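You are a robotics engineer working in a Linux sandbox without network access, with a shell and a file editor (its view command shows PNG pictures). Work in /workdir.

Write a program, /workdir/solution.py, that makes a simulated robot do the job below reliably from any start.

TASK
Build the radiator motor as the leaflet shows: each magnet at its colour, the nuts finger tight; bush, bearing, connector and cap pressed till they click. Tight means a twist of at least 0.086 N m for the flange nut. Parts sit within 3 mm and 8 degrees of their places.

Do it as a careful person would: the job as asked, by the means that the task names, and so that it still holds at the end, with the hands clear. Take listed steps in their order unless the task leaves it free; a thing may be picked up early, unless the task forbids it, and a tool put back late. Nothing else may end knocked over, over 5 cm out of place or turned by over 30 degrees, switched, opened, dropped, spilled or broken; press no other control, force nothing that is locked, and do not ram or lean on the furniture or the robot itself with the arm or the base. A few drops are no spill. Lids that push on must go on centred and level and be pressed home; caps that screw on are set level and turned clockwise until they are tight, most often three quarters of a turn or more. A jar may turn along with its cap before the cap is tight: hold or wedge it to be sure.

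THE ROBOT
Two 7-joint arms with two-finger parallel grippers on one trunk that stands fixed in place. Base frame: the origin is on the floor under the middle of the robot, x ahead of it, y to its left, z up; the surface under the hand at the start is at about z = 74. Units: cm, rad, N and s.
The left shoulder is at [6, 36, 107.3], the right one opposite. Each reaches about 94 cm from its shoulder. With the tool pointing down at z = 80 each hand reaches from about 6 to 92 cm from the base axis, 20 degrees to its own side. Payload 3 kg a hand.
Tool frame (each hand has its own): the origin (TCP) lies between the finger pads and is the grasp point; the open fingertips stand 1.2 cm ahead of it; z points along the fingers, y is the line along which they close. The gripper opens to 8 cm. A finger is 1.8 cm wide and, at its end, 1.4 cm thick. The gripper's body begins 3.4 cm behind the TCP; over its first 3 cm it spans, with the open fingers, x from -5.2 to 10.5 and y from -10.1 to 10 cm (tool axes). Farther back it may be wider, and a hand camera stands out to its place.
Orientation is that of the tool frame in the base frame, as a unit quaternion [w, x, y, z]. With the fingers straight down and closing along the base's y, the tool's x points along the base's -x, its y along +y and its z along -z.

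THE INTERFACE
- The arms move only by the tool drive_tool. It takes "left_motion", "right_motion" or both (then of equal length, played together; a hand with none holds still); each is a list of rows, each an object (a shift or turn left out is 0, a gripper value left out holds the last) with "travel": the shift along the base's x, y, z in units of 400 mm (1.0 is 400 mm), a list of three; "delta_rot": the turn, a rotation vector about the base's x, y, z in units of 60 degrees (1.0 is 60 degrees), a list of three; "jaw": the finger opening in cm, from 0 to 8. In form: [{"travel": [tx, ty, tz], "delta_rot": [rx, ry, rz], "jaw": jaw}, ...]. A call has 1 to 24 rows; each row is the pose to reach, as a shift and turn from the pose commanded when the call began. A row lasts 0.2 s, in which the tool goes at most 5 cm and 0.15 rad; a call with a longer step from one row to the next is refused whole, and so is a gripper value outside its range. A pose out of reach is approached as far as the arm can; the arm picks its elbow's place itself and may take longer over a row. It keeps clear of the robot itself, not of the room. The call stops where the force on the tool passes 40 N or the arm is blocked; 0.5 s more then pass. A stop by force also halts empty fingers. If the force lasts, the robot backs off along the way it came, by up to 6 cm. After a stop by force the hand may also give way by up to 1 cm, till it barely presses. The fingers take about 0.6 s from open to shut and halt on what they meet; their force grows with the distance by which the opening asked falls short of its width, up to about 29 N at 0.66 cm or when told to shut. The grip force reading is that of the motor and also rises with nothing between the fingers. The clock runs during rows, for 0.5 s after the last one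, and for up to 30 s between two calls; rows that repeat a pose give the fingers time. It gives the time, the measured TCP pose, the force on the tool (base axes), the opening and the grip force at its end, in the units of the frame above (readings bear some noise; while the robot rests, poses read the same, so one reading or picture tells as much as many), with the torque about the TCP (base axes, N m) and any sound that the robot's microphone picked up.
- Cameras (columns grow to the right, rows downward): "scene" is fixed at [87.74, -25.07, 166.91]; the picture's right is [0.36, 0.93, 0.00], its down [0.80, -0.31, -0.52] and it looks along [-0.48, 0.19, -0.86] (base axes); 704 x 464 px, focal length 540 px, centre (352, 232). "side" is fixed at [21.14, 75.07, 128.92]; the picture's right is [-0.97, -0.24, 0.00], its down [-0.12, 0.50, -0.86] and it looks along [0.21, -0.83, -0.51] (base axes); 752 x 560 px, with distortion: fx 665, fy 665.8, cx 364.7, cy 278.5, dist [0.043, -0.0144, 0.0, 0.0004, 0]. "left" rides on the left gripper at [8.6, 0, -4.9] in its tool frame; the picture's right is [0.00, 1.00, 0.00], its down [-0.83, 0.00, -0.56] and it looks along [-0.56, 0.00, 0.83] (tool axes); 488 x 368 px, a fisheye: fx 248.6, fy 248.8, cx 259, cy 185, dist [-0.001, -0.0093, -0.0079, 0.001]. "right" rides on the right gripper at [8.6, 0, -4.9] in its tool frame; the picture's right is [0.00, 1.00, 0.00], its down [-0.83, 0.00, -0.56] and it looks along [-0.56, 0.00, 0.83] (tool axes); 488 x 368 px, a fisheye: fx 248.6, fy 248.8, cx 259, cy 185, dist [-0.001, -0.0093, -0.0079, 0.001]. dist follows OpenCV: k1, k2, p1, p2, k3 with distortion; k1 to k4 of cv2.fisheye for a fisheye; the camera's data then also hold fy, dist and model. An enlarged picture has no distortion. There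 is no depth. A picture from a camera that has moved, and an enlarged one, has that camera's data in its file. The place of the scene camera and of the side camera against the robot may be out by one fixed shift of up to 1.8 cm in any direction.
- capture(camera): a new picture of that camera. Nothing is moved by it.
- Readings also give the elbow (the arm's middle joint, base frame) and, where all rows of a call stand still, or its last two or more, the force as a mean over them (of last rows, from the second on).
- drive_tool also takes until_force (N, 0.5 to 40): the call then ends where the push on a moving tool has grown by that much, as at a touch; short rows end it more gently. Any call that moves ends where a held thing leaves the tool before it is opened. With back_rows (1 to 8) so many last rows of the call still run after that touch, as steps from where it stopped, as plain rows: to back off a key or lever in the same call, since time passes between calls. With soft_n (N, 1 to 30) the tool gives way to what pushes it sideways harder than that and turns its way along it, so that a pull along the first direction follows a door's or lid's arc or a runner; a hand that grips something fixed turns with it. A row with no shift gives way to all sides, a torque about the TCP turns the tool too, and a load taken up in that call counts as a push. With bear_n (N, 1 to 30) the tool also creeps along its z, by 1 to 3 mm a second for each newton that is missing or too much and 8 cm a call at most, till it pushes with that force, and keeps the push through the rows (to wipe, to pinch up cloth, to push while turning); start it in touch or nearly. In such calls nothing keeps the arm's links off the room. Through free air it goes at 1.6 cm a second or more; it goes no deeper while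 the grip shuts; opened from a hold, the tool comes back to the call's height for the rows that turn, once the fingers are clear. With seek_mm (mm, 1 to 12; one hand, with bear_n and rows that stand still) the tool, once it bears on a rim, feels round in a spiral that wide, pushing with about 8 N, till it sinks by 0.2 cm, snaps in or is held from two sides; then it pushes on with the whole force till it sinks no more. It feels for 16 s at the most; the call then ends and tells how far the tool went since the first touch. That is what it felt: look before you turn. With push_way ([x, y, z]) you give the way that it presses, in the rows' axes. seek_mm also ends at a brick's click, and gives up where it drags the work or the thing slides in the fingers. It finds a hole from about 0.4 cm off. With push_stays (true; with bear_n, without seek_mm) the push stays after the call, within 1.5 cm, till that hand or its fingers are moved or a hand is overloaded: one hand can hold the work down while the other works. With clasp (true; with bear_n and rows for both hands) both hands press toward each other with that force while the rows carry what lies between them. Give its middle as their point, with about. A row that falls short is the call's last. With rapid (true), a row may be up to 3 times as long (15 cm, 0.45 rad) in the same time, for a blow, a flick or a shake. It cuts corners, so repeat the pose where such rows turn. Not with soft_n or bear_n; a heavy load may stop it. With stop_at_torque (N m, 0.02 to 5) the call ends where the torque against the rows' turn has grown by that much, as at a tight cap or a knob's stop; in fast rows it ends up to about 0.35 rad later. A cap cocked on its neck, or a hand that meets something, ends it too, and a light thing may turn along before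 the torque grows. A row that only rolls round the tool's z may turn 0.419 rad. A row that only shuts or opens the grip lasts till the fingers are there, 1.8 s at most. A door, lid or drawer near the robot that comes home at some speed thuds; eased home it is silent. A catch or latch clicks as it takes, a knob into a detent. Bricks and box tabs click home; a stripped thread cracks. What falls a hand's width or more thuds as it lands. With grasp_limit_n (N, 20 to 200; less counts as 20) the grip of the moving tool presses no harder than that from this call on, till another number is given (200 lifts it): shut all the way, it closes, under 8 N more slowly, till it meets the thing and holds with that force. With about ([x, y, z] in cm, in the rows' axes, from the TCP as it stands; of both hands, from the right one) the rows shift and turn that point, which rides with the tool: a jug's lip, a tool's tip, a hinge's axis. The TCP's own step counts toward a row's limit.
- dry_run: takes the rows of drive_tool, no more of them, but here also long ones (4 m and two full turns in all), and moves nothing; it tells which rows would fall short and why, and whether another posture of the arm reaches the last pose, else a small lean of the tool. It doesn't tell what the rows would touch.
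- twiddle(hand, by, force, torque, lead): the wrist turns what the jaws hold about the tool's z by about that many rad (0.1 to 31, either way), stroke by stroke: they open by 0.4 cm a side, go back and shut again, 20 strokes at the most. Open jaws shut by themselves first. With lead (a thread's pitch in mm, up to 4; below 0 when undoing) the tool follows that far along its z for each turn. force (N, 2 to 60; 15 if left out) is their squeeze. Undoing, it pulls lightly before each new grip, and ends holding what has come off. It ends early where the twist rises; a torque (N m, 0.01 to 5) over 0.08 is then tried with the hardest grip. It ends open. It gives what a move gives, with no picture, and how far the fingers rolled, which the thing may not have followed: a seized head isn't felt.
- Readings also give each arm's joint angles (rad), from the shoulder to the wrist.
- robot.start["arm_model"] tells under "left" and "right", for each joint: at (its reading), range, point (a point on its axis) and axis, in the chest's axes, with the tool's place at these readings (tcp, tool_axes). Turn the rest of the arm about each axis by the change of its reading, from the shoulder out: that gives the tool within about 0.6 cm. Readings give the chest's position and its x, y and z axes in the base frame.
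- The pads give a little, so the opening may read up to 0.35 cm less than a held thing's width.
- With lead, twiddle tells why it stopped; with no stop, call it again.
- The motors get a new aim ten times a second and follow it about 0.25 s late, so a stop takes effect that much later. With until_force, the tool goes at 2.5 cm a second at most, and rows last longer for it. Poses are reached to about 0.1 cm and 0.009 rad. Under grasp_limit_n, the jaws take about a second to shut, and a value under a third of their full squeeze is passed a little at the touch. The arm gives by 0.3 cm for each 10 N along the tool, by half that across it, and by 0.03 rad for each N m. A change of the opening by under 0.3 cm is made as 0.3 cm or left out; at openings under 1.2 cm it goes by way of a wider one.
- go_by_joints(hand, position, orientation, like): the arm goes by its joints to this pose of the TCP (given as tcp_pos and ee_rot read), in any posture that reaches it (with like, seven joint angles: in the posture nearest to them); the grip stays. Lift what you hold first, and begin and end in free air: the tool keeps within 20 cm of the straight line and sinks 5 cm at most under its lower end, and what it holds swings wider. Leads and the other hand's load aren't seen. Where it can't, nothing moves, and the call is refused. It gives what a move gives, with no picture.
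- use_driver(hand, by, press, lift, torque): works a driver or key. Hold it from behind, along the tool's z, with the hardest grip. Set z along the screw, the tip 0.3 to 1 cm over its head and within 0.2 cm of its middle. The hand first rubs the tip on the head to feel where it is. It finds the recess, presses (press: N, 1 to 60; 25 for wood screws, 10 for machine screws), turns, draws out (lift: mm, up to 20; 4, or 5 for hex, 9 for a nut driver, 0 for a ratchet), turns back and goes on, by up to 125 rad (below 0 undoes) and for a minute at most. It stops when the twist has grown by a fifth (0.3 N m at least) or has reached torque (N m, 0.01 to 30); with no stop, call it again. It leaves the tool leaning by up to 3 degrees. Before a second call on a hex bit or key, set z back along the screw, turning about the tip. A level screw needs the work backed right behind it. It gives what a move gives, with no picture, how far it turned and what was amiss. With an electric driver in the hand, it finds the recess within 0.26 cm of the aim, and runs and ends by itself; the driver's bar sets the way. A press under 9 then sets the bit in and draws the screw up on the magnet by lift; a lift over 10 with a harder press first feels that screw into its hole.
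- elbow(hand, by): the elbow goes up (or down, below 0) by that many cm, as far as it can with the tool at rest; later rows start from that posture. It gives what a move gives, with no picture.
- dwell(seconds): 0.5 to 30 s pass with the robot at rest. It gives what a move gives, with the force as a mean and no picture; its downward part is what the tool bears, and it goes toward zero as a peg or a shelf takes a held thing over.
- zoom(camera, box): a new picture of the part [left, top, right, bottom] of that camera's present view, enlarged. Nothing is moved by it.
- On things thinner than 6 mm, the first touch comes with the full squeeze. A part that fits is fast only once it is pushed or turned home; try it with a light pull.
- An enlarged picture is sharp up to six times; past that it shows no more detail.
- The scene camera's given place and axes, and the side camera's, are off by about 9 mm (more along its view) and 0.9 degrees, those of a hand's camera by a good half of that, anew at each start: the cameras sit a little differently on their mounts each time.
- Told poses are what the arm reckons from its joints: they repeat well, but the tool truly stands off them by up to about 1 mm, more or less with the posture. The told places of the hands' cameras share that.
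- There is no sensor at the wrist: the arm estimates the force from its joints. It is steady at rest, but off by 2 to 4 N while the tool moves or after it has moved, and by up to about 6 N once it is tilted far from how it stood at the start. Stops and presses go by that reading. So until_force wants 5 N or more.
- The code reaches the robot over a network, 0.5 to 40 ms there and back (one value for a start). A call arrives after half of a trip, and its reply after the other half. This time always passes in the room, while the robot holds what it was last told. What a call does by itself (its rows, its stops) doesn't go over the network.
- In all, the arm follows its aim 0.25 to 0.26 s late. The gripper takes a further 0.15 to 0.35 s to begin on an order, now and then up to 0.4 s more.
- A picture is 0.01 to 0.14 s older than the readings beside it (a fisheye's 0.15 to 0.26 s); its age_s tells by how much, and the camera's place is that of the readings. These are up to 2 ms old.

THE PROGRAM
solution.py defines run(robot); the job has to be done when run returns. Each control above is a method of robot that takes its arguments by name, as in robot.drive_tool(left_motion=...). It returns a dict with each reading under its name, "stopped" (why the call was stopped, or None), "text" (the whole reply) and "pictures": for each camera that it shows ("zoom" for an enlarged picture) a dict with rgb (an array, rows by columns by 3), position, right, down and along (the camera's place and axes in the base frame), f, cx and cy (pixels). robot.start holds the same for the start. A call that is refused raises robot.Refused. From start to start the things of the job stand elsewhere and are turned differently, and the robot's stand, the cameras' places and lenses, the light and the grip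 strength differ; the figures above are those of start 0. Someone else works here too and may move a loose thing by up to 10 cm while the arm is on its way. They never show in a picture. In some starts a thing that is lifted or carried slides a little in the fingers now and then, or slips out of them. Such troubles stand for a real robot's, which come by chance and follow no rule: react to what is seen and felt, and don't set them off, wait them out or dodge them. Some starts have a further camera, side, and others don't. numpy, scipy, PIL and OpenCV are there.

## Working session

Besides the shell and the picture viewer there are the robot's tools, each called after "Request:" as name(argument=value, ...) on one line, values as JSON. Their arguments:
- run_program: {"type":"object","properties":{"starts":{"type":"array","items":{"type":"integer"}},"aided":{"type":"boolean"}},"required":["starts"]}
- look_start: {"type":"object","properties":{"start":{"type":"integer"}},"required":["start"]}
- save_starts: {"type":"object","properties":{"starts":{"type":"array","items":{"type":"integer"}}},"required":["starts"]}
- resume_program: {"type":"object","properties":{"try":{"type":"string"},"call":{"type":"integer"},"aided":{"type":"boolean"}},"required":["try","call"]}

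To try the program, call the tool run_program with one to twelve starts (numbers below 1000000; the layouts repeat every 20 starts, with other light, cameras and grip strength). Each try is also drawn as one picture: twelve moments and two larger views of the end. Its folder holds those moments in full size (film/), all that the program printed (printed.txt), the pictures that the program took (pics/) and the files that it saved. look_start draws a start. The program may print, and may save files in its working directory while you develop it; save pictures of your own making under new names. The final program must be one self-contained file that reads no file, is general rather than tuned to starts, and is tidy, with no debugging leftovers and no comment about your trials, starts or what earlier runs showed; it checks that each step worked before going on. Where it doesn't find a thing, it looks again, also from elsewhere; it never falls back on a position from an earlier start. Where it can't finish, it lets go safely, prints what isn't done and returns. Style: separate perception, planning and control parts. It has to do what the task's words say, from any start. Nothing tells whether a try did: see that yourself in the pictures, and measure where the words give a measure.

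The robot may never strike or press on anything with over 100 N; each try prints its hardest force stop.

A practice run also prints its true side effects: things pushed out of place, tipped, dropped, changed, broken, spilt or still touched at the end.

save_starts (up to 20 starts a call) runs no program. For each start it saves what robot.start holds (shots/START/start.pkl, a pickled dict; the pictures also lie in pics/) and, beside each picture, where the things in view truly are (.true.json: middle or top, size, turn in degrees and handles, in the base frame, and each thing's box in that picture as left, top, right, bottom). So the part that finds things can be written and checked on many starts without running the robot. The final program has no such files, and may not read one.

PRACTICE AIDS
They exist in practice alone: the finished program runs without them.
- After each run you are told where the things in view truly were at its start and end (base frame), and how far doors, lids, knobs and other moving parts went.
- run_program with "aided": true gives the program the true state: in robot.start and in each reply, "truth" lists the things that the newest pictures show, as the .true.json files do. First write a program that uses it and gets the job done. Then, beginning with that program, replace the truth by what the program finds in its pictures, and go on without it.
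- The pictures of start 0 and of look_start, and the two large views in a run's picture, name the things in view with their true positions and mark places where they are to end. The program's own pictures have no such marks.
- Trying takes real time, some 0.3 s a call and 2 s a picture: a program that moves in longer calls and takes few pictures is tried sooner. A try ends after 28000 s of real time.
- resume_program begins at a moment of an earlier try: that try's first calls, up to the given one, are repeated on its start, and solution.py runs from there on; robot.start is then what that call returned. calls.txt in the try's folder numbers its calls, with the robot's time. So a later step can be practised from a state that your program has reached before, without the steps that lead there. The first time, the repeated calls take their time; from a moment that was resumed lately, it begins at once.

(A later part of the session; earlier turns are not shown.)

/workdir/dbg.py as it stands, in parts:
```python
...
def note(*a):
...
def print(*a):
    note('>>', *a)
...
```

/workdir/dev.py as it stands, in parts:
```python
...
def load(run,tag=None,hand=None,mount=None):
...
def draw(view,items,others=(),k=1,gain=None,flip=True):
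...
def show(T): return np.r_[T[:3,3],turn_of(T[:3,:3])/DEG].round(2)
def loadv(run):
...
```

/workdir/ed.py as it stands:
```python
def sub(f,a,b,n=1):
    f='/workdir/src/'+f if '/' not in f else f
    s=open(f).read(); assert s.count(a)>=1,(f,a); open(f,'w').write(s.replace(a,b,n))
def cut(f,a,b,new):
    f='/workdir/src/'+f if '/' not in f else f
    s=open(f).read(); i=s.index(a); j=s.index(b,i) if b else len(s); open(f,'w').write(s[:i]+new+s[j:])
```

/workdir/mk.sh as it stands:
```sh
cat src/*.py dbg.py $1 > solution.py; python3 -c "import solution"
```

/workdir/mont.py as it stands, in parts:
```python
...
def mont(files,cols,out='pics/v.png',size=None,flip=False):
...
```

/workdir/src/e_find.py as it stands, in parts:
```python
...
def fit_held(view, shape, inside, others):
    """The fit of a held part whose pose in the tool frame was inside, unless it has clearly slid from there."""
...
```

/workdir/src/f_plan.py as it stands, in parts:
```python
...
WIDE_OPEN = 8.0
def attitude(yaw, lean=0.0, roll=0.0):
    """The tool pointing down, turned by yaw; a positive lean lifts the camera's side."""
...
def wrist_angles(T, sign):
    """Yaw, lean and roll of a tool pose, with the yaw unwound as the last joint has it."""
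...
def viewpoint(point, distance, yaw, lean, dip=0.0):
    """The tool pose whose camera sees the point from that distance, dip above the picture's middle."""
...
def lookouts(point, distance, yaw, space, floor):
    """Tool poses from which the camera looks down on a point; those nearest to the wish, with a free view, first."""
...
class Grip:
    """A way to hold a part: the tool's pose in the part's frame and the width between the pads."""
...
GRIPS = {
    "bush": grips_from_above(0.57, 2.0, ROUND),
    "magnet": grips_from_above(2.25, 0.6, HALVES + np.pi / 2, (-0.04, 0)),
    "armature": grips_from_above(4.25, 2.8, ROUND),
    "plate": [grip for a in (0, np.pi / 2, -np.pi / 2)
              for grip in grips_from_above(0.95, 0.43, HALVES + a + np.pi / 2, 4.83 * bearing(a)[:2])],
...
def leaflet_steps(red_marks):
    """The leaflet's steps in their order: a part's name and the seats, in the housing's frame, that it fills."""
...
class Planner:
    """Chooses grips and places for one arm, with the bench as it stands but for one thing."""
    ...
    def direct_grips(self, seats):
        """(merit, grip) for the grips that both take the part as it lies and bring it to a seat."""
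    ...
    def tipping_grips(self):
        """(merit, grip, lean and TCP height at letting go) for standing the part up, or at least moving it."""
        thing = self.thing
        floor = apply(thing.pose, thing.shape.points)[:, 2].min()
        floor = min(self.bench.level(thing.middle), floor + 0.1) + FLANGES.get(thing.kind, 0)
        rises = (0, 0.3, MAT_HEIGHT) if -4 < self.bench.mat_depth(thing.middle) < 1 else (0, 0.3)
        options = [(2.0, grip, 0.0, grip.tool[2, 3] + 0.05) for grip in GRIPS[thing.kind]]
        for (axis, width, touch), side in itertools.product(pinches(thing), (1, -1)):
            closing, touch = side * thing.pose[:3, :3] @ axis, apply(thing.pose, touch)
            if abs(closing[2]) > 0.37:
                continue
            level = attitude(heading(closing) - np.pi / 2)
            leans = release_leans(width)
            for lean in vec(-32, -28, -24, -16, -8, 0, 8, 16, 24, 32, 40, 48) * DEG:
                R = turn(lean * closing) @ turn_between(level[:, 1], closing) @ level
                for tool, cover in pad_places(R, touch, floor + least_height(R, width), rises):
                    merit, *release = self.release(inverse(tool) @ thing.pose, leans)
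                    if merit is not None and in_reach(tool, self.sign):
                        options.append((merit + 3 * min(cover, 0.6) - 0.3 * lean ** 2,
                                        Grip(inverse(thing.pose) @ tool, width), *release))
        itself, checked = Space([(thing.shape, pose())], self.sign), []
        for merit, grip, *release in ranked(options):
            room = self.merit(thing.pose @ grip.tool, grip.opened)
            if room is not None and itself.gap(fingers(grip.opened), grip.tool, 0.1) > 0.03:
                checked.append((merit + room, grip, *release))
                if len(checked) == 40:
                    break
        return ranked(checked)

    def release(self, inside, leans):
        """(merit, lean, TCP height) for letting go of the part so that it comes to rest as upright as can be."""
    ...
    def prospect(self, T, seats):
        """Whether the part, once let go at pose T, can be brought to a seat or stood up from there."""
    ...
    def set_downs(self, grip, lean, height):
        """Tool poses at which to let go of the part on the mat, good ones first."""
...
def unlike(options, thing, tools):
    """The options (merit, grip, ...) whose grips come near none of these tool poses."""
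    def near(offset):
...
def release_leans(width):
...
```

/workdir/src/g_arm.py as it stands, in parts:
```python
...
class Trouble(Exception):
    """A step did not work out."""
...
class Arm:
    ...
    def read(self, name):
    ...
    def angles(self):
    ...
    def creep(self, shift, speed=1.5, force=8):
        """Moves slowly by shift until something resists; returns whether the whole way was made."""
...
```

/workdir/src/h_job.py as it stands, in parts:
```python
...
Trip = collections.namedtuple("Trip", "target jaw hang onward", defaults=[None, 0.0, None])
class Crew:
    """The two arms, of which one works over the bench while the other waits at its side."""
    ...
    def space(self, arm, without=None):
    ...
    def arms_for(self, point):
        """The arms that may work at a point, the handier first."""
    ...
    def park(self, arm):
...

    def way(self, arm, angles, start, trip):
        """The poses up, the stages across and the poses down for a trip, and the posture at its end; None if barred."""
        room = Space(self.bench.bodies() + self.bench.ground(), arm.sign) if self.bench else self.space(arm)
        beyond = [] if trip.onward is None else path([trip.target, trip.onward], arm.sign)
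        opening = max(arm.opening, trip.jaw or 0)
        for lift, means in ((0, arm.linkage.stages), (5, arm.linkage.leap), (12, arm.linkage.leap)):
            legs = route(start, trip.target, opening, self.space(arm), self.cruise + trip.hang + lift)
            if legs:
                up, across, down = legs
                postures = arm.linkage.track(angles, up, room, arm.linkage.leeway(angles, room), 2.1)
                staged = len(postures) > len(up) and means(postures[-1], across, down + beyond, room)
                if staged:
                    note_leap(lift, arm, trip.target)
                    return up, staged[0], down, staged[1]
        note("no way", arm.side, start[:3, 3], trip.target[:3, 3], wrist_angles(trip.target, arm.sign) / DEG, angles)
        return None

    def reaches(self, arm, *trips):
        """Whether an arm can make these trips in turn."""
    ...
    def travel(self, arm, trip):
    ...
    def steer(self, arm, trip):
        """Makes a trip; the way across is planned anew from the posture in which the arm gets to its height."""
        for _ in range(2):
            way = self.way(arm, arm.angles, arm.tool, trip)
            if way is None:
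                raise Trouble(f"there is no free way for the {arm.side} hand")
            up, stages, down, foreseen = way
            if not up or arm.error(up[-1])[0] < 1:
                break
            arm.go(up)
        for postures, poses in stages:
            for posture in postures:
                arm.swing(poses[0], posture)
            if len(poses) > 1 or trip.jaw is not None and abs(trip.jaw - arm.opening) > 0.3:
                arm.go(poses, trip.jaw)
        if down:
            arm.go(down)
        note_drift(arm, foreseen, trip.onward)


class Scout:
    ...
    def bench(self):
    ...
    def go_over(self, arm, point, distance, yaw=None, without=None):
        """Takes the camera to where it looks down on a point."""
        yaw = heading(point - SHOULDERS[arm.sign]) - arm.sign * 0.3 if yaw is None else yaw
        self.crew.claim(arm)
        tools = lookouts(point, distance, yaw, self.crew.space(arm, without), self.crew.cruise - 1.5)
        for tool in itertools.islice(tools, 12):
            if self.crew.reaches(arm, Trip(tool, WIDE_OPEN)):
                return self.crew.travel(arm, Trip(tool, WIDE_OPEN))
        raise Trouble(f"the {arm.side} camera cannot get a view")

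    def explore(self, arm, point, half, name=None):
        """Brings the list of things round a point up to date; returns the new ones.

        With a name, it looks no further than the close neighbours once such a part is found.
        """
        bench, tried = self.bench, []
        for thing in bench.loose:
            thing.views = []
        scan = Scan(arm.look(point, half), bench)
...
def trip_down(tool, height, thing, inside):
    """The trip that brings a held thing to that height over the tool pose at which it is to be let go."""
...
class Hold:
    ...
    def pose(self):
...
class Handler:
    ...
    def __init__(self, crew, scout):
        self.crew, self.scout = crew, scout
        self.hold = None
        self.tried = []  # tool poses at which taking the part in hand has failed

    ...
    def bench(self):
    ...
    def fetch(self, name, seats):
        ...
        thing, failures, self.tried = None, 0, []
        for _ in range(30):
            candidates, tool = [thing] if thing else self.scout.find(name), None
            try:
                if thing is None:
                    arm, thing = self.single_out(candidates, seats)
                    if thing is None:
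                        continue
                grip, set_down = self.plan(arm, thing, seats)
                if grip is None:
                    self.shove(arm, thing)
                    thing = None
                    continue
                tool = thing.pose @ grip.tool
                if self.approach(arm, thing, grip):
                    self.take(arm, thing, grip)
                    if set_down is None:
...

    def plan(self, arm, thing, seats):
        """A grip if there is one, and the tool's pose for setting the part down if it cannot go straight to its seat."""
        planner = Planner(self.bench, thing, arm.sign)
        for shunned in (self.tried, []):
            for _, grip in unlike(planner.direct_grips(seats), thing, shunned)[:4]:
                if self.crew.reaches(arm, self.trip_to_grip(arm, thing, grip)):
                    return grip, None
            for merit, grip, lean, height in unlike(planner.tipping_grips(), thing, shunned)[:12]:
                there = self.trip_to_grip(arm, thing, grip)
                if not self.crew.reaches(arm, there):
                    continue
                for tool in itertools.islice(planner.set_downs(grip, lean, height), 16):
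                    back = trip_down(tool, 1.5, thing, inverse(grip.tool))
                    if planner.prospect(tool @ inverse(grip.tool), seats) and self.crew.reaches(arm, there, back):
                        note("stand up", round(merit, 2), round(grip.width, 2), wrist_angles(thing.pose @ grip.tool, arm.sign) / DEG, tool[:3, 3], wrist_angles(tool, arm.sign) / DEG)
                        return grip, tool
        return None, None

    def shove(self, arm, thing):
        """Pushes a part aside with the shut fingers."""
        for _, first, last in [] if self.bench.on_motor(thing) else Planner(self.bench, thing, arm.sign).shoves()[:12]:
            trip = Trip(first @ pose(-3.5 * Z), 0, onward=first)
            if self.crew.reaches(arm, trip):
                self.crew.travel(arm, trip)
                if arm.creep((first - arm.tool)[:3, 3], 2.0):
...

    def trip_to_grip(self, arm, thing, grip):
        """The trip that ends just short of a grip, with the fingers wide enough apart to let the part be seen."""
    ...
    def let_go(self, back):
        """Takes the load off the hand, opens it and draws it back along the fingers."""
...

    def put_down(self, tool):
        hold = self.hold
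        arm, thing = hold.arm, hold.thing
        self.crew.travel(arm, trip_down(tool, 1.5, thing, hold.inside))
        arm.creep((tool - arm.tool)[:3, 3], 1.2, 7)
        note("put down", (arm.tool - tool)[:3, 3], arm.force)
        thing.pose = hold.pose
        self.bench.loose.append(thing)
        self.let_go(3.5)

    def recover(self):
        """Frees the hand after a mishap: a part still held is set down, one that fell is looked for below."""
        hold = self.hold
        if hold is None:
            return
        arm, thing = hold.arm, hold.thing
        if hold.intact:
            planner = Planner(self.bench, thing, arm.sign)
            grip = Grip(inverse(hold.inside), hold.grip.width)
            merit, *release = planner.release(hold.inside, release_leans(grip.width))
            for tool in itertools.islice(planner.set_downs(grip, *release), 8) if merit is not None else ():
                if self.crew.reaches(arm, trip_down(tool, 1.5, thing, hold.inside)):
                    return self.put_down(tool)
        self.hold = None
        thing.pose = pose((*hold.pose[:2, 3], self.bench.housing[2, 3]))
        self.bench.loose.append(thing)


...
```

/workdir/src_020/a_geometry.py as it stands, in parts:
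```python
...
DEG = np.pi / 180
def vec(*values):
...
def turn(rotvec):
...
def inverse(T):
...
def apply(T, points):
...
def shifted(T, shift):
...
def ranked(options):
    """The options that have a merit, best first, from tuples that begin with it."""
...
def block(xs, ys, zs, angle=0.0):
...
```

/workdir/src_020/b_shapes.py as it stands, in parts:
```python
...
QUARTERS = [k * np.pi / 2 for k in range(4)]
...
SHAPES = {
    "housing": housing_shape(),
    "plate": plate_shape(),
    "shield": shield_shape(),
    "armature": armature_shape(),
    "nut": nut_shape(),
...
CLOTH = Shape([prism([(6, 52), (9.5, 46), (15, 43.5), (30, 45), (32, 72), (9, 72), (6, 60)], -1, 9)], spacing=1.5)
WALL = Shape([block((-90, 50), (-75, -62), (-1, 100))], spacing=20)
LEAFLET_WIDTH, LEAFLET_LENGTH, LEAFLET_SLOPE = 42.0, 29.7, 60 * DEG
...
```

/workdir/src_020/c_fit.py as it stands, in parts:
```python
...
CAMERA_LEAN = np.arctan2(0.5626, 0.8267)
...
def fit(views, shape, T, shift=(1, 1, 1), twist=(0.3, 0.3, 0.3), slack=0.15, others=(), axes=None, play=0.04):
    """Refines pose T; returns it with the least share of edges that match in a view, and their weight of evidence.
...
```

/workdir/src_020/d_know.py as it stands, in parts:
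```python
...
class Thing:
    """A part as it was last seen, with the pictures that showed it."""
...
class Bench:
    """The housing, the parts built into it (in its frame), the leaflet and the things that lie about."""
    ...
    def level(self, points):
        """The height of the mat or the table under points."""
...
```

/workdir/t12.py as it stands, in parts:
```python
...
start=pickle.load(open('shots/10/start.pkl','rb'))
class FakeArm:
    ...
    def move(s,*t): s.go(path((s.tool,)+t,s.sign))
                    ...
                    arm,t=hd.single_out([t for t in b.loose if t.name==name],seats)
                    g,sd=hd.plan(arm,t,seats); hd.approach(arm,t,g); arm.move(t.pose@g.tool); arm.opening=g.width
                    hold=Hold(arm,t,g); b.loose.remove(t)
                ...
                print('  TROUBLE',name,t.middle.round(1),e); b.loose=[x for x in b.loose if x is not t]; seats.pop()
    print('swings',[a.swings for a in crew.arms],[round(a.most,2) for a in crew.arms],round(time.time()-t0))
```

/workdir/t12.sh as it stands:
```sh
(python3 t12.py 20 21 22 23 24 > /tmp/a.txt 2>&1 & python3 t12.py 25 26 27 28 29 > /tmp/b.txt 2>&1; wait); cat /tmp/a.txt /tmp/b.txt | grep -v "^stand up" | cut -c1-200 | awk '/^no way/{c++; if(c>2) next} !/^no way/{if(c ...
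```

```bash
cd /workdir && python3 - <<'E'
from ed import *
cut('h_job.py','    def plan(self, arm, thing, seats):','    def shove(','''    def plan(self, first, thing, seats):
        """The arm and its grip, if there is one, and the tool's pose for setting down a part that cannot go straight on."""
        arms = [first] + [arm for arm in self.crew.arms_for(thing.middle) if arm is not first]
        for shunned, arm in itertools.product((self.tried, []) if self.tried else ([],), arms):
            planner = Planner(self.bench, thing, arm.sign)
            for _, grip in unlike(planner.direct_grips(seats), thing, shunned)[:4]:
                if self.crew.reaches(arm, self.trip_to_grip(arm, thing, grip)):
                    return arm, grip, None
            for merit, grip, lean, height in unlike(planner.tipping_grips(), thing, shunned)[:20]:
                there = self.trip_to_grip(arm, thing, grip)
                if not self.crew.reaches(arm, there):
                    continue
                for tool in itertools.islice(planner.set_downs(grip, lean, height), 16):
                    back = trip_down(tool, 1.5, thing, inverse(grip.tool))
                    if planner.prospect(tool @ inverse(grip.tool), seats) and self.crew.reaches(arm, there, back):
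                        note("stand up", round(merit, 2), round(grip.width, 2), wrist_angles(thing.pose @ grip.tool, arm.sign) / DEG, tool[:3, 3], wrist_angles(tool, arm.sign) / DEG)
                        return arm, grip, tool
        return first, None, None

''')
sub('h_job.py',"grip, set_down = self.plan(arm, thing, seats)","arm, grip, set_down = self.plan(arm, thing, seats)")
sub('f_plan.py','''        for merit, grip, *release in ranked(options):
            room = self.merit(thing.pose @ grip.tool, grip.opened)
''','''        for merit, grip, *release in ranked(options):
            if sum(np.allclose(grip.tool[:3, :3], other[1].tool[:3, :3]) for other in checked) > 1:
                continue
            room = self.merit(thing.pose @ grip.tool, grip.opened)
''')
cut('h_job.py','''        if hold.intact:
            planner = Planner(self.bench, thing, arm.sign)
            grip = Grip(inverse''','''        self.hold = None
        thing.pose = pose((*hold''','''        if hold.intact:
            planner = Planner(self.bench, thing, arm.sign)
            grip = Grip(inverse(hold.inside), hold.grip.width)
            merit, *release = planner.release(hold.inside, release_leans(grip.width))
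            for tool in itertools.islice(planner.set_downs(grip, *release), 16) if merit is not None else ():
                if self.crew.reaches(arm, trip_down(tool, 1.5, thing, hold.inside)):
                    return self.put_down(tool)
            lowest = apply(hold.pose, thing.shape.points)[:, 2].min()
            return self.lower(shifted(arm.tool, (self.bench.level(arm.tool[:3, 3]) - lowest) * Z))
''')
cut('h_job.py','    def put_down(self, tool):','    def recover(','''    def put_down(self, tool):
        hold = self.hold
        self.crew.travel(hold.arm, trip_down(tool, 1.5, hold.thing, hold.inside))
        self.lower(tool)

    def lower(self, tool):
        """Lets go of the held part at a tool pose just below, or where it comes to rest on the way."""
        hold = self.hold
        hold.arm.creep((tool - hold.arm.tool)[:3, 3], 1.2, 7)
        note("put down", (hold.arm.tool - tool)[:3, 3], hold.arm.force)
        hold.thing.pose = hold.pose
        self.bench.loose.append(hold.thing)
        self.let_go(3.5)

''')
sub('/workdir/t12.py',"g,sd=hd.plan(arm,t,seats); ","arm,g,sd=hd.plan(arm,t,seats)\n                    if g is None: raise Trouble('no grip')\n                    ")
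sub('/workdir/t12.py',"round(a.most,2)","round(float(a.most),2)")
E
time sh t12.sh
```

```text
== 20 [51.98 -2.  ]
no way left [42.601 10.835 87.084] [37.611 14.057 79.533] [  0.012 -28.      0.   ] [ 0.544  0.28   0.099  2.226 -0.15   1.121 -0.13 ]
no way left [42.601 10.835 87.084] [37.951 14.057 79.533] [  0.012 -28.      0.   ] [ 0.544  0.28   0.099  2.226 -0.15   1.121 -0.13 ]
  ...4
leap 5 left [38. 14. 80.] [  0. -32.   0.]
leap 5 left [38. 14. 80.] [  0. -32.   0.]
leap 5 left [39. 14. 79.] [-180.   52.    0.]
leap 5 left [38. 14. 80.] [  0. -32.   0.]
leap 5 left [38. 14. 80.] [  0. -32.   0.]
leap 5 left [39. 14. 79.] [-180.   52.    0.]
leap 5 left [39. 14. 79.] [-180.   52.    0.]
no way right [ 40.548 -14.016  76.365] [ 39.478 -14.314  78.665] [210.  52.   0.] [ 0.787  0.399 -0.211  2.479  0.453  0.556 -2.98 ]
swings [5, 3] [0.98, 0.63] 38
== 21 [47.1  -2.04]
swings [0, 3] [0.44, 0.67] 23
== 22 [52.17 -1.94]
no way left [42.6    8.731 87.244] [38.048 12.061 79.79 ] [  0.02 -24.     0.  ] [ 0.625  0.305  0.056  2.181 -0.137  1.14  -0.143]
no way left [42.6    8.731 87.244] [38.083 12.061 79.702] [  0.02 -28.     0.  ] [ 0.625  0.305  0.056  2.181 -0.137  1.14  -0.143]
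  ...6
swings [2, 5] [0.62, 0.73] 32
== 23 [47.22  2.98]
swings [4, 7] [0.65, 0.72] 36
== 24 [47.    3.12]
swings [3, 4] [0.53, 1.11] 16
== 25 [52.14 -1.95]
swings [3, 2] [0.76, 0.6] 30
== 26 [ 52.04 -11.99]
swings [0, 1] [0.53, 0.7] 21
== 27 [47.1   8.01]
swings [2, 2] [0.63, 0.64] 9
== 28 [47.06  3.11]
no way right [37.277 -9.372 87.298] [ 33.093 -11.785  79.714] [-29.995 -28.      0.   ] [ 0.721  0.197  0.025  2.345 -0.126  1.083 -0.142]
no way right [37.277 -9.372 87.298] [ 32.799 -11.615  79.714] [-29.995 -28.      0.   ] [ 0.721  0.197  0.025  2.345 -0.126  1.083 -0.142]
  ...8
swings [2, 5] [0.64, 0.72] 27
== 29 [52.14 -2.07]
swings [0, 4] [0.58, 0.69] 24
real	2m26.755s
user	4m17.612s
sys	0m0.480s
```

```bash
cd /workdir && python3 - <<'E'
from ed import *
sub('h_job.py','''    def way(self, arm, angles, start, trip):''','''    def way(self, arm, angles, start, trip, lifts=()):''')
sub('h_job.py','''        """The poses up, the stages across and the poses down for a trip, and the posture at its end; None if barred."""
''','''        """The poses up, the stages across and the poses down for a trip, and the posture at its end; None if barred.

        As a last resort the way across may be one leap of the joints, higher by one of the lifts.
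        """
''')
sub('h_job.py',"for lift, means in ((0, arm.linkage.stages), (5, arm.linkage.leap), (12, arm.linkage.leap)):\n","for lift in (0, *lifts):\n            means = arm.linkage.leap if lift else arm.linkage.stages\n")
sub('h_job.py',"way = self.way(arm, arm.angles, arm.tool, trip)\n            if way is None:\n                raise","way = self.way(arm, arm.angles, arm.tool, trip, (5, 12))\n            if way is None:\n                raise")
cut('h_job.py','''        tools = lookouts(point''','''    def explore(''','''        for parked in (False, True):
            if parked:
                self.crew.park(arm)
            tools = lookouts(point, distance, yaw, self.crew.space(arm, without), self.crew.cruise - 1.5)
            for tool in itertools.islice(tools, 12):
                if self.crew.reaches(arm, Trip(tool, WIDE_OPEN)):
                    return self.crew.travel(arm, Trip(tool, WIDE_OPEN))
        raise Trouble(f"the {arm.side} camera cannot get a view")

''')
E
time sh t12.sh; python3 - <<'E'
import pickle,glob,re
for f in sorted(glob.glob('/workdir/shots/*/start.pkl')):
    s=pickle.load(open(f,'rb')); print(f.split('/')[-2],s['left_tcp_pos'],s['right_tcp_pos'],end='; ')
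E
```

```text
== 20 [51.98 -2.  ]
no way left [42.601 10.835 87.084] [37.611 14.057 79.533] [  0.012 -28.      0.   ] [ 0.544  0.28   0.099  2.226 -0.15   1.121 -0.13 ]
no way left [42.601 10.835 87.084] [37.951 14.057 79.533] [  0.012 -28.      0.   ] [ 0.544  0.28   0.099  2.226 -0.15   1.121 -0.13 ]
  ...7
swings [2, 3] [0.55, 0.63] 36
== 21 [47.1  -2.04]
swings [0, 3] [0.44, 0.67] 25
== 22 [52.17 -1.94]
no way left [42.6    8.731 87.244] [38.048 12.061 79.79 ] [  0.02 -24.     0.  ] [ 0.625  0.305  0.056  2.181 -0.137  1.14  -0.143]
no way left [42.6    8.731 87.244] [38.083 12.061 79.702] [  0.02 -28.     0.  ] [ 0.625  0.305  0.056  2.181 -0.137  1.14  -0.143]
  ...6
swings [2, 5] [0.62, 0.73] 29
== 23 [47.22  2.98]
swings [4, 7] [0.65, 0.72] 36
== 24 [47.    3.12]
swings [3, 4] [0.53, 1.11] 17
== 25 [52.14 -1.95]
swings [3, 2] [0.76, 0.6] 33
== 26 [ 52.04 -11.99]
swings [0, 1] [0.53, 0.7] 22
== 27 [47.1   8.01]
swings [2, 2] [0.63, 0.64] 10
== 28 [47.06  3.11]
no way right [37.277 -9.372 87.298] [ 33.093 -11.785  79.714] [-29.995 -28.      0.   ] [ 0.721  0.197  0.025  2.345 -0.126  1.083 -0.142]
no way right [37.277 -9.372 87.298] [ 32.799 -11.615  79.714] [-29.995 -28.      0.   ] [ 0.721  0.197  0.025  2.345 -0.126  1.083 -0.142]
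  ...8
swings [2, 5] [0.64, 0.72] 24
== 29 [52.14 -2.07]
swings [0, 4] [0.58, 0.69] 24
0 [64.58, 12.65, 105.96] [45.77, -40.86, 101.61]; 1 [48.13, 6.21, 103.69] [47.61, -35.01, 102.15]; 10 [50.02, 12.9, 107.75] [54.35, -24.3, 106.95]; 11 [60.39, 3.66, 101.32] [48.46, -42.62, 101.14]; 12 [66.07, 16.74, 101.11] [50.56, -36.79, 104.73]; 13 [54.54, 9.22, 109.78] [47.46, -29.01, 109.53]; 14 [67.24, 10.64, 106.68] [47.1, -35.56, 110.3]; 15 [59.7, 29.59, 106.86] [53.83, -28.99, 106.88]; 16 [48.29, 4.33, 102.48] [49.18, -43.48, 101.71]; 17 [56.83, 1.03, 102.13] [45.25, -37.37, 100.39]; 18 [62.09, 11.46, 109.91] [37.55, -35.12, 100.64]; 19 [63.37, -4.18, 100.85] [40.42, -53.59, 100.53]; 2 [65.7, 16.14, 105.51] [57.92, -30.84, 108.91]; 3 [62.61, 14.01, 106.24] [55.55, -39.23, 110.52]; 4 [64.57, 10.65, 110.5] [48.62, -38.62, 106.59]; 5 [59.38, 3.3, 102.77] [42.9, -37.38, 108.14]; 6 [53.34, -3.0, 109.35] [48.07, -41.17, 103.97]; 7 [52.39, 22.39, 104.12] [62.23, -26.5, 107.09]; 8 [58.83, 13.06, 108.05] [40.14, -36.74, 105.0]; 9 [54.11, 1.19, 109.72] [38.54, -34.3, 110.57]; 
real	2m26.079s
user	4m20.322s
sys	0m0.539s
```

```bash
cd /workdir && python3 - <<'E'
from ed import *
sub('b_shapes.py',"block((-90, 50), (-75, -62), (-1, 100))","block((-90, 50), (-110, -62), (-1, 100))")
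E
cat > t18.py <<'E'
# the first moves, from every saved start and from harder ones
import sys; sys.argv=sys.argv[:1]
exec(open('t12.py').read())
rng=np.random.default_rng(0)
for k in range(60):
    start=pickle.load(open(f'shots/{k%20}/start.pkl','rb'))
    crew=Crew.__new__(Crew); crew.arms=[FakeArm('left'),FakeArm('right')]; crew.bench=crew.busy=None
    if k>=20:
        for a,p in zip(crew.arms,((rng.uniform(40,70),rng.uniform(-8,35),rng.uniform(99,112)),(rng.uniform(35,64),rng.uniform(-60,-20),rng.uniform(99,112)))):
            a.move(pose(p,attitude(0)))
    p0=[a.tool[:3,3] for a in crew.arms]
    try:
        for a in crew.arms[::-1]: crew.park(a)
        crew.travel(crew.arms[0],Trip(viewpoint(vec(50,0,74.9),41,0,26*DEG,CAMERA_LEAN-26*DEG)))
    except Trouble as e: print(k,p0,e)
    if any(a.swings for a in crew.arms): print(k,'swings',[a.swings for a in crew.arms],[a.angles.round(2) for a in crew.arms][1],p0[1])
E
python3 t18.py
```

```text
13 swings [1, 0] [-0.01 -0.63 -0.05  2.75 -0.03  1.02 -0.03] [ 47.413 -29.003 109.524]
33 swings [1, 0] [-0.02 -0.62 -0.04  2.75 -0.03  1.02 -0.04] [ 49.411 -38.836 109.212]
53 swings [1, 0] [-0.01 -0.63 -0.05  2.75 -0.03  1.02 -0.03] [ 40.427 -33.084 101.536]
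```

```bash
cd /workdir && cat > t19.py <<'E'
from dev import *
ims=[]
for run in sys.argv[1:]:
    V=loadv(run); lines=open(f'runs/{run}/notes.txt').read().split('\n'); name=None; built=[]
    l=[l for l in lines if ' bench ' in l][0]; h=np.array(l.split('[')[2].split(']')[0].split(),float); H=pose(h[:3],turn(h[3:]*DEG))
    b=Bench(H,H@pose((18,0,0))); steps=dict(leaflet_steps(QUARTERS[1::2]))
    for l in lines:
        if '] two ' in l: name=l.split('] two ')[1].split(' [')[0]
        if 'Fitted: ' in l:
            n=l.split('Fitted: ')[1][:-1]
            if steps[n]: b.built+=[Thing(n,T) for T in steps[n]] if n not in('brush','nut') else []; steps[n]=[]
        if '] held ' in l:
            i=int(l.split(' v')[1].split(']')[0]); v=V[i]; kind=name.split()[-1]; shape=SHAPES[kind]; others=b.near(v.tool[:3,3],8)
            def plain_fit(g): return fit([v],shape,v.tool@inverse(g.tool),(0.1,0.1,0.08),(0.03,0.06,0.05),0.12,others,v.tool[:3,:3],0.01)
            gs=GRIPS[kind] if kind in('magnet','plate','shield','brush') else GRIPS[kind][:1]
            f0,g=max(((plain_fit(g),g) for g in gs),key=lambda r:r[0].evidence)
            t0=time.time(); f=fit_held(v,shape,inverse(g.tool),others); dt=time.time()-t0
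            if not np.allclose(f.pose,f0.pose) or dt>4:
                print(run,i,name,'plain',show(inverse(v.tool)@f0.pose@g.tool),round(f0.match,2),'->',show(inverse(v.tool)@f.pose@g.tool),round(f.match,2),round(dt,1))
                if not np.allclose(f.pose,f0.pose): ims+=[draw(v,[(shape,f0.pose),(shape,f.pose)])]
if ims: mont(ims,4,size=400)
E
time python3 t19.py 020_start71 020_start73 020_start74 020_start77 020_start78
```

```text
020_start71 65 red magnet plain [-0.02  0.02  0.09 -0.24 -1.99  0.69] 0.59 -> [ 0.39 -0.    0.11 -0.18 -2.18 -4.7 ] 0.79 0.8
020_start71 67 red magnet plain [-0.04  0.02  0.08 -0.11 -2.01  0.86] 0.59 -> [ 0.55  0.04 -0.11  0.51 -3.42 -4.4 ] 0.8 0.9
020_start71 106 plate plain [-0.08 -0.01  0.06 -0.22  0.11  0.84] 0.58 -> [-0.08 -0.01  0.06 -0.22  0.11  0.84] 0.58 4.2
020_start71 186 cap plain [-0.09  0.03 -0.11 -0.05 -4.04  0.01] 0.47 -> [-0.28  0.   -0.12 -0.07 -1.19 -0.  ] 0.62 1.8
020_start77 112 blue magnet plain [-0.1  -0.01  0.06  0.02 -1.56 -2.57] 0.58 -> [ 0.31 -0.    0.15  0.01 -1.68  4.28] 0.81 0.8
020_start77 124 plate plain [ 0.03 -0.03  0.07 -0.14  0.31 -1.31] 0.58 -> [ 0.03 -0.03  0.07 -0.14  0.31 -1.31] 0.58 4.0
020_start78 74 plate plain [-0.01 -0.01  0.04 -0.39 -0.24 -0.21] 0.58 -> [-0.01 -0.01  0.04 -0.39 -0.24 -0.21] 0.58 4.2
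real	2m37.616s
user	2m36.666s
sys	0m1.063s
```

```bash
cd /workdir && sh mk.sh && cp -r src src_021
```

```text
(no output)
```

Request:
run_program(starts=[76,98,84,85,95,87])

```text
start 76: the program ran to its end; ended at 310 s after 196 calls; force stops 0; side effects: none; picture: runs/021_start76/film.png
truly, at the start (base frame, cm): red field magnet middle [34.4, 33.7, 75.4], turned 113.0 degrees; blue field magnet middle [35.6, 17.5, 76.3], turned -90.0 degrees; red field magnet middle [30.7, 5.3, 75.1], turned 169.0 degrees; blue field magnet middle [27.7, 10.0, 75.4], turned 41.0 degrees; rewound armature middle [56.1, -25.5, 78.3], turned 14.0 degrees; brush plate middle [49.5, 8.5, 75.7], turned -90.0 degrees; carbon brush middle [31.5, -44.9, 74.5], turned -123.0 degrees; carbon brush middle [53.7, -40.4, 75.4], turned 72.0 degrees; carbon brush middle [43.3, -25.4, 75.4], turned -178.0 degrees; carbon brush middle [46.6, -31.3, 75.4], turned 78.0 degrees; nylon spacer middle [27.9, -28.4, 74.3], turned -129.0 degrees; motor end shield middle [55.0, 26.5, 75.7], turned 92.0 degrees; bronze bush middle [35.5, -38.8, 75.4], turned 180.0 degrees; shaft bearing middle [27.7, -22.9, 74.4], turned 101.0 degrees; flange nut middle [34.1, -23.0, 75.3], turned -90.0 degrees; flange nut middle [40.6, -29.0, 75.3], turned -138.0 degrees
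truly, at the end (base frame, cm): red field magnet middle [34.4, 33.7, 75.4], turned 113.0 degrees; blue field magnet middle [35.6, 17.5, 76.3], turned -90.0 degrees; red field magnet middle [35.1, 1.5, 75.6], turned -3.0 degrees; blue field magnet middle [27.7, 10.0, 75.4], turned 41.0 degrees; rewound armature middle [56.1, -25.4, 78.3], turned 14.0 degrees; brush plate middle [49.5, 8.5, 75.7], turned -90.0 degrees; carbon brush middle [31.5, -44.9, 74.5], turned -123.0 degrees; carbon brush middle [53.7, -40.4, 75.4], turned 72.0 degrees; carbon brush middle [43.3, -25.4, 75.4], turned -178.0 degrees; carbon brush middle [46.6, -31.3, 75.4], turned 78.0 degrees; nylon spacer middle [27.9, -28.4, 74.3], turned -129.0 degrees; motor end shield middle [55.0, 26.5, 75.7], turned 92.0 degrees; bronze bush middle [47.1, -7.0, 75.8], turned -105.0 degrees; shaft bearing middle [27.7, -22.9, 74.4], turned 101.0 degrees; flange nut middle [34.1, -23.0, 75.3], turned -90.0 degrees; flange nut middle [40.6, -29.0, 75.3], turned -138.0 degrees
 left out: there is no free way for the left hand.
A patch of the bench was left out: there is no free way for the left hand.
A patch of the bench was left out: there is no free way for the left hand.
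A patch of the bench was left out: there is no free way for the left hand.
A patch of the bench was left out: there is no free way for the left hand.
A patch of the bench was left out: there is no free way for the left hand.
A patch of the bench was left out: there is no free way for the left hand.
A patch of the bench was left out: there is no free way for the left hand.
A patch of the bench was left out: there is no free way for the left hand.
A patch of the bench was left out: there is no free way for the left hand.
A patch of the bench was left out: there is no free way for the left hand.
A patch of the bench was left out: there is no free way for the left hand.
A patch of the bench was left out: there is no free way for the left hand.
A patch of the bench was left out: there is no free way for the left hand.
A patch of the bench was left out: there is no free way for the left hand.
A patch of the bench was left out: there is no free way for the left hand.
A patch of the bench was left out: there is no free way for the left hand.
A patch of the bench was left out: there is no free way for the left hand.
A patch of the bench was left out: there is no free way for the left hand.
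A patch of the bench was left out: there is no free way for the left hand.
A patch of the bench was left out: there is no free way for the left hand.
A patch of the bench was left out: there is no free way for the left hand.
A patch of the bench was left out: there is no free way for the left hand.
A patch of the bench was left out: there is no free way for the left hand.
A patch of the bench was left out: there is no free way for the left hand.
A patch of the bench was left out: there is no free way for the left hand.
A patch of the bench was left out: there is no free way for the left hand.
A patch of the bench was left out: there is no free way for the left hand.
A patch of the bench was left out: there is no free way for the left hand.
A patch of the bench was left out: there is no free way for the left hand.
Stopped, as no red magnet was found. Not fitted: 2 x red magnet, 2 x blue magnet, 1 x armature, 1 x plate, 4 x brush, 1 x spacer, 1 x bearing, 1 x shield, 4 x nut, 1 x cap, 1 x connector.
The hand could not be taken all the way back: there is no free way for the left hand.

start 98: the program ran to its end; ended at 1831 s after 843 calls; force stops 0; side effects: none; picture: runs/021_start98/film.png
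truly, at the start (base frame, cm): red field magnet middle [36.7, 33.0, 76.3], turned -141.0 degrees; blue field magnet middle [35.6, 22.5, 76.3], turned -90.0 degrees; red field magnet middle [26.6, 11.2, 75.4], turned 164.0 degrees; blue field magnet middle [33.9, 17.1, 76.3], turned -30.0 degrees; rewound armature middle [62.7, -31.5, 77.5], turned -4.0 degrees; brush plate middle [49.5, 13.5, 75.7], turned -90.0 degrees; carbon brush middle [26.0, -4.5, 74.5], turned -157.0 degrees; carbon brush middle [33.4, -2.5, 75.4], turned -110.0 degrees; carbon brush middle [34.3, -41.7, 74.5], turned 143.0 degrees; carbon brush middle [45.2, -20.1, 75.4], turned 54.0 degrees; nylon spacer middle [48.7, -46.1, 74.3], turned -58.0 degrees; motor end shield middle [55.4, 27.9, 75.7], turned -69.0 degrees; bronze bush middle [30.6, -7.7, 75.4], turned 14.0 degrees; shaft bearing middle [53.2, -38.2, 74.9], turned 169.0 degrees; flange nut middle [34.1, -18.0, 75.3], turned -90.0 degrees; flange nut middle [34.1, -23.0, 75.3], turned -90.0 degrees
truly, at the end (base frame, cm): red field magnet middle [47.0, 2.1, 77.5], turned 91.0 degrees; blue field magnet middle [43.0, -2.0, 77.5], turned -180.0 degrees; red field magnet middle [47.1, -6.1, 77.5], turned -89.0 degrees; blue field magnet middle [51.1, -2.0, 77.5], turned 0.0 degrees; rewound armature middle [47.1, -2.0, 78.8], turned 42.0 degrees; brush plate middle [46.0, -2.0, 80.1], turned -90.0 degrees; carbon brush middle [49.6, -2.0, 80.1], turned 180.0 degrees; carbon brush middle [47.0, -4.6, 80.1], turned -90.0 degrees; carbon brush middle [44.6, -2.0, 80.1], turned 178.0 degrees; carbon brush middle [47.1, 0.5, 80.1], turned 88.0 degrees; nylon spacer middle [47.1, -2.0, 81.0], turned 2.0 degrees; motor end shield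 middle [46.9, -2.0, 81.7], turned -90.0 degrees; bronze bush middle [47.1, -2.0, 75.8], turned 29.0 degrees; shaft bearing middle [47.1, -2.0, 81.8], turned 166.0 degrees; flange nut middle [42.5, 1.8, 81.6], turned -73.0 degrees; flange nut middle [50.9, -6.6, 81.6], turned -78.0 degrees

start 84: the program ran to its end; ended at 1902 s after 895 calls; force stops 0; side effects: none; picture: runs/021_start84/film.png
truly, at the start (base frame, cm): red field magnet middle [30.6, 36.1, 76.3], turned -70.0 degrees; blue field magnet middle [35.6, 27.5, 76.3], turned -90.0 degrees; red field magnet middle [31.0, 6.5, 76.3], turned -30.0 degrees; blue field magnet middle [28.5, 25.3, 75.0], turned 20.0 degrees; rewound armature middle [51.8, -39.8, 77.5], turned -11.0 degrees; brush plate middle [47.8, 18.3, 75.7], turned -7.0 degrees; carbon brush middle [27.0, -7.7, 74.5], turned 94.0 degrees; carbon brush middle [66.4, -19.8, 74.5], turned 138.0 degrees; carbon brush middle [28.3, -27.3, 74.5], turned -111.0 degrees; carbon brush middle [34.3, -16.8, 75.4], turned 55.0 degrees; nylon spacer middle [40.3, -23.8, 75.2], turned 116.0 degrees; motor end shield middle [53.3, 36.0, 75.7], turned -19.0 degrees; bronze bush middle [30.7, -18.7, 75.4], turned 155.0 degrees; shaft bearing middle [32.4, -5.0, 75.3], turned -149.0 degrees; flange nut middle [34.1, -13.0, 75.3], turned -90.0 degrees; flange nut middle [26.5, -19.8, 74.4], turned 57.0 degrees
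truly, at the end (base frame, cm): red field magnet middle [47.1, -1.0, 77.5], turned -89.0 degrees; blue field magnet middle [43.1, 3.0, 77.5], turned -180.0 degrees; red field magnet middle [47.1, 7.0, 77.5], turned 91.0 degrees; blue field magnet middle [51.1, 3.0, 77.5], turned 0.0 degrees; rewound armature middle [47.1, 3.0, 78.8], turned 35.0 degrees; brush plate middle [46.1, 3.0, 80.1], turned -90.0 degrees; carbon brush middle [47.2, 0.4, 80.1], turned 89.0 degrees; carbon brush middle [49.7, 3.0, 80.1], turned 0.0 degrees; carbon brush middle [44.6, 3.0, 80.1], turned 0.0 degrees; carbon brush middle [47.2, 5.5, 80.1], turned 90.0 degrees; nylon spacer middle [47.1, 3.0, 81.0], turned 145.0 degrees; motor end shield middle [47.0, 3.0, 81.7], turned -90.0 degrees; bronze bush middle [47.1, 3.0, 75.8], turned -133.0 degrees; shaft bearing middle [47.1, 3.0, 81.8], turned -137.0 degrees; flange nut middle [51.0, 7.6, 81.6], turned -67.0 degrees; flange nut middle [51.0, -1.6, 81.6], turned 112.0 degrees

start 85: the program ran to its end; ended at 1835 s after 919 calls; force stops 0; side effects: none; picture: runs/021_start85/film.png
truly, at the start (base frame, cm): red field magnet middle [51.7, 40.7, 75.4], turned 75.0 degrees; blue field magnet middle [40.6, 22.5, 76.3], turned -90.0 degrees; red field magnet middle [32.0, 13.7, 75.4], turned 63.0 degrees; blue field magnet middle [40.6, 16.5, 76.3], turned -90.0 degrees; rewound armature middle [40.3, 1.1, 78.4], turned 112.0 degrees; brush plate middle [54.5, 13.5, 75.7], turned -90.0 degrees; carbon brush middle [58.0, -39.4, 74.5], turned 6.0 degrees; carbon brush middle [31.6, -26.9, 74.5], turned 10.0 degrees; carbon brush middle [49.5, -41.6, 74.5], turned 90.0 degrees; carbon brush middle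 [39.9, -40.2, 74.5], turned 48.0 degrees; nylon spacer middle [49.5, -46.7, 74.3], turned 175.0 degrees; motor end shield middle [39.2, 36.3, 75.4], turned -132.0 degrees; bronze bush middle [38.5, -46.8, 74.5], turned 109.0 degrees; shaft bearing middle [36.2, -7.8, 75.3], turned 136.0 degrees; flange nut middle [39.1, -18.0, 75.3], turned -90.0 degrees; flange nut middle [32.0, -19.5, 74.4], turned 143.0 degrees
truly, at the end (base frame, cm): red field magnet middle [52.1, -6.0, 77.5], turned -91.0 degrees; blue field magnet middle [56.2, -2.0, 77.5], turned 0.0 degrees; red field magnet middle [52.1, 2.1, 77.5], turned 90.0 degrees; blue field magnet middle [48.1, -2.0, 77.5], turned 180.0 degrees; rewound armature middle [52.1, -2.0, 78.8], turned 111.0 degrees; brush plate middle [51.1, -2.0, 80.1], turned -90.0 degrees; carbon brush middle [49.7, -2.0, 80.1], turned 0.0 degrees; carbon brush middle [54.7, -2.0, 80.1], turned 0.0 degrees; carbon brush middle [52.2, 0.6, 80.1], turned 90.0 degrees; carbon brush middle [52.2, -4.5, 80.1], turned 90.0 degrees; nylon spacer middle [52.1, -2.0, 81.0], turned -142.0 degrees; motor end shield middle [52.0, -2.0, 81.7], turned -90.0 degrees; bronze bush middle [52.1, -2.0, 75.8], turned 168.0 degrees; shaft bearing middle [52.1, -2.0, 81.8], turned 134.0 degrees; flange nut middle [56.0, -6.6, 81.6], turned -86.0 degrees; flange nut middle [47.5, -5.8, 81.6], turned 152.0 degrees

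start 95: the program ran to its end; ended at 1902 s after 900 calls; force stops 0; side effects: none; picture: runs/021_start95/film.png
truly, at the start (base frame, cm): red field magnet middle [41.0, 42.4, 76.3], turned 76.0 degrees; blue field magnet middle [40.6, 32.5, 76.3], turned -90.0 degrees; red field magnet middle [33.5, 17.6, 75.0], turned 18.0 degrees; blue field magnet middle [31.9, 27.1, 75.4], turned 9.0 degrees; rewound armature middle [56.1, -8.0, 78.4], turned -90.0 degrees; brush plate middle [54.5, 23.5, 75.7], turned -90.0 degrees; carbon brush middle [31.9, -7.6, 74.5], turned -133.0 degrees; carbon brush middle [42.3, -17.6, 75.4], turned 75.0 degrees; carbon brush middle [64.0, -6.3, 75.4], turned 10.0 degrees; carbon brush middle [34.4, -26.7, 75.1], turned -1.0 degrees; nylon spacer middle [32.3, 2.8, 74.3], turned 89.0 degrees; motor end shield middle [52.4, 41.3, 75.7], turned -58.0 degrees; bronze bush middle [61.4, -15.7, 75.4], turned 75.0 degrees; shaft bearing middle [46.6, -6.1, 75.3], turned -98.0 degrees; flange nut middle [39.1, -8.0, 75.3], turned -90.0 degrees; flange nut middle [42.9, -12.6, 75.3], turned -62.0 degrees
truly, at the end (base frame, cm): red field magnet middle [52.1, 12.1, 77.5], turned 91.0 degrees; blue field magnet middle [48.1, 8.0, 77.5], turned -180.0 degrees; red field magnet middle [52.1, 4.0, 77.5], turned -90.0 degrees; blue field magnet middle [56.1, 8.0, 77.5], turned 0.0 degrees; rewound armature middle [52.1, 8.0, 78.8], turned -74.0 degrees; brush plate middle [51.0, 8.0, 80.1], turned -90.0 degrees; carbon brush middle [52.1, 5.5, 80.1], turned -90.0 degrees; carbon brush middle [54.6, 8.0, 80.1], turned 0.0 degrees; carbon brush middle [52.1, 10.5, 80.1], turned 90.0 degrees; carbon brush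 middle [49.6, 8.0, 80.1], turned 179.0 degrees; nylon spacer middle [52.1, 8.0, 81.0], turned 89.0 degrees; motor end shield middle [52.0, 8.0, 81.7], turned -90.0 degrees; bronze bush middle [52.1, 8.0, 75.8], turned 165.0 degrees; shaft bearing middle [52.1, 8.0, 81.8], turned -82.0 degrees; flange nut middle [56.0, 12.6, 81.6], turned -70.0 degrees; flange nut middle [47.5, 4.1, 81.6], turned -64.0 degrees
The blue magnet did not go in: the left arm was stopped: stopped in row 4 (left hand): the held thing left the tool; the commanded pose is now the measured one.
The brush has to be taken again: the brush is not where it was.

start 87: the program ran to its end; ended at 1630 s after 857 calls; force stops 0; side effects: none; picture: runs/021_start87/film.png
truly, at the start (base frame, cm): red field magnet middle [30.8, 45.1, 76.0], turned -169.0 degrees; blue field magnet middle [35.6, 32.5, 76.3], turned -90.0 degrees; red field magnet middle [26.7, 21.8, 75.4], turned 140.0 degrees; blue field magnet middle [32.4, 22.6, 76.3], turned 28.0 degrees; rewound armature middle [51.1, -8.0, 78.4], turned -90.0 degrees; brush plate middle [49.5, 23.5, 75.7], turned -90.0 degrees; carbon brush middle [30.2, -25.0, 75.4], turned 76.0 degrees; carbon brush middle [56.7, -27.2, 75.4], turned -174.0 degrees; carbon brush middle [26.9, -4.7, 74.5], turned -179.0 degrees; carbon brush middle [37.8, -21.3, 75.4], turned 6.0 degrees; nylon spacer middle [42.4, -12.4, 75.2], turned -109.0 degrees; motor end shield middle [53.6, 39.0, 75.7], turned -63.0 degrees; bronze bush middle [58.2, -12.7, 75.4], turned 171.0 degrees; shaft bearing middle [26.9, -0.5, 74.4], turned 80.0 degrees; flange nut middle [34.1, -8.0, 75.3], turned -90.0 degrees; flange nut middle [30.9,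 -14.1, 75.3], turned 154.0 degrees
truly, at the end (base frame, cm): red field magnet middle [47.1, 12.0, 77.5], turned 89.0 degrees; blue field magnet middle [43.1, 8.0, 77.5], turned -180.0 degrees; red field magnet middle [47.1, 3.9, 77.5], turned -90.0 degrees; blue field magnet middle [51.2, 8.0, 77.5], turned 0.0 degrees; rewound armature middle [47.1, 8.0, 78.8], turned -75.0 degrees; brush plate middle [46.0, 7.9, 80.1], turned -90.0 degrees; carbon brush middle [49.7, 7.9, 80.1], turned -178.0 degrees; carbon brush middle [44.6, 7.9, 80.1], turned 0.0 degrees; carbon brush middle [47.1, 5.4, 80.1], turned 91.0 degrees; carbon brush middle [47.1, 10.5, 80.1], turned 91.0 degrees; nylon spacer middle [47.1, 8.0, 81.0], turned -94.0 degrees; motor end shield middle [47.0, 8.0, 81.7], turned -90.0 degrees; bronze bush middle [47.1, 8.0, 75.8], turned 168.0 degrees; shaft bearing middle [47.1, 8.0, 81.8], turned 36.0 degrees; flange nut middle [51.0, 12.6, 81.6], turned -69.0 degrees; flange nut middle [42.5, 4.1, 81.6], turned 176.0 degrees
Stopped, as no nut was found. Not fitted: 1 x nut, 1 x cap, 1 x connector.
```

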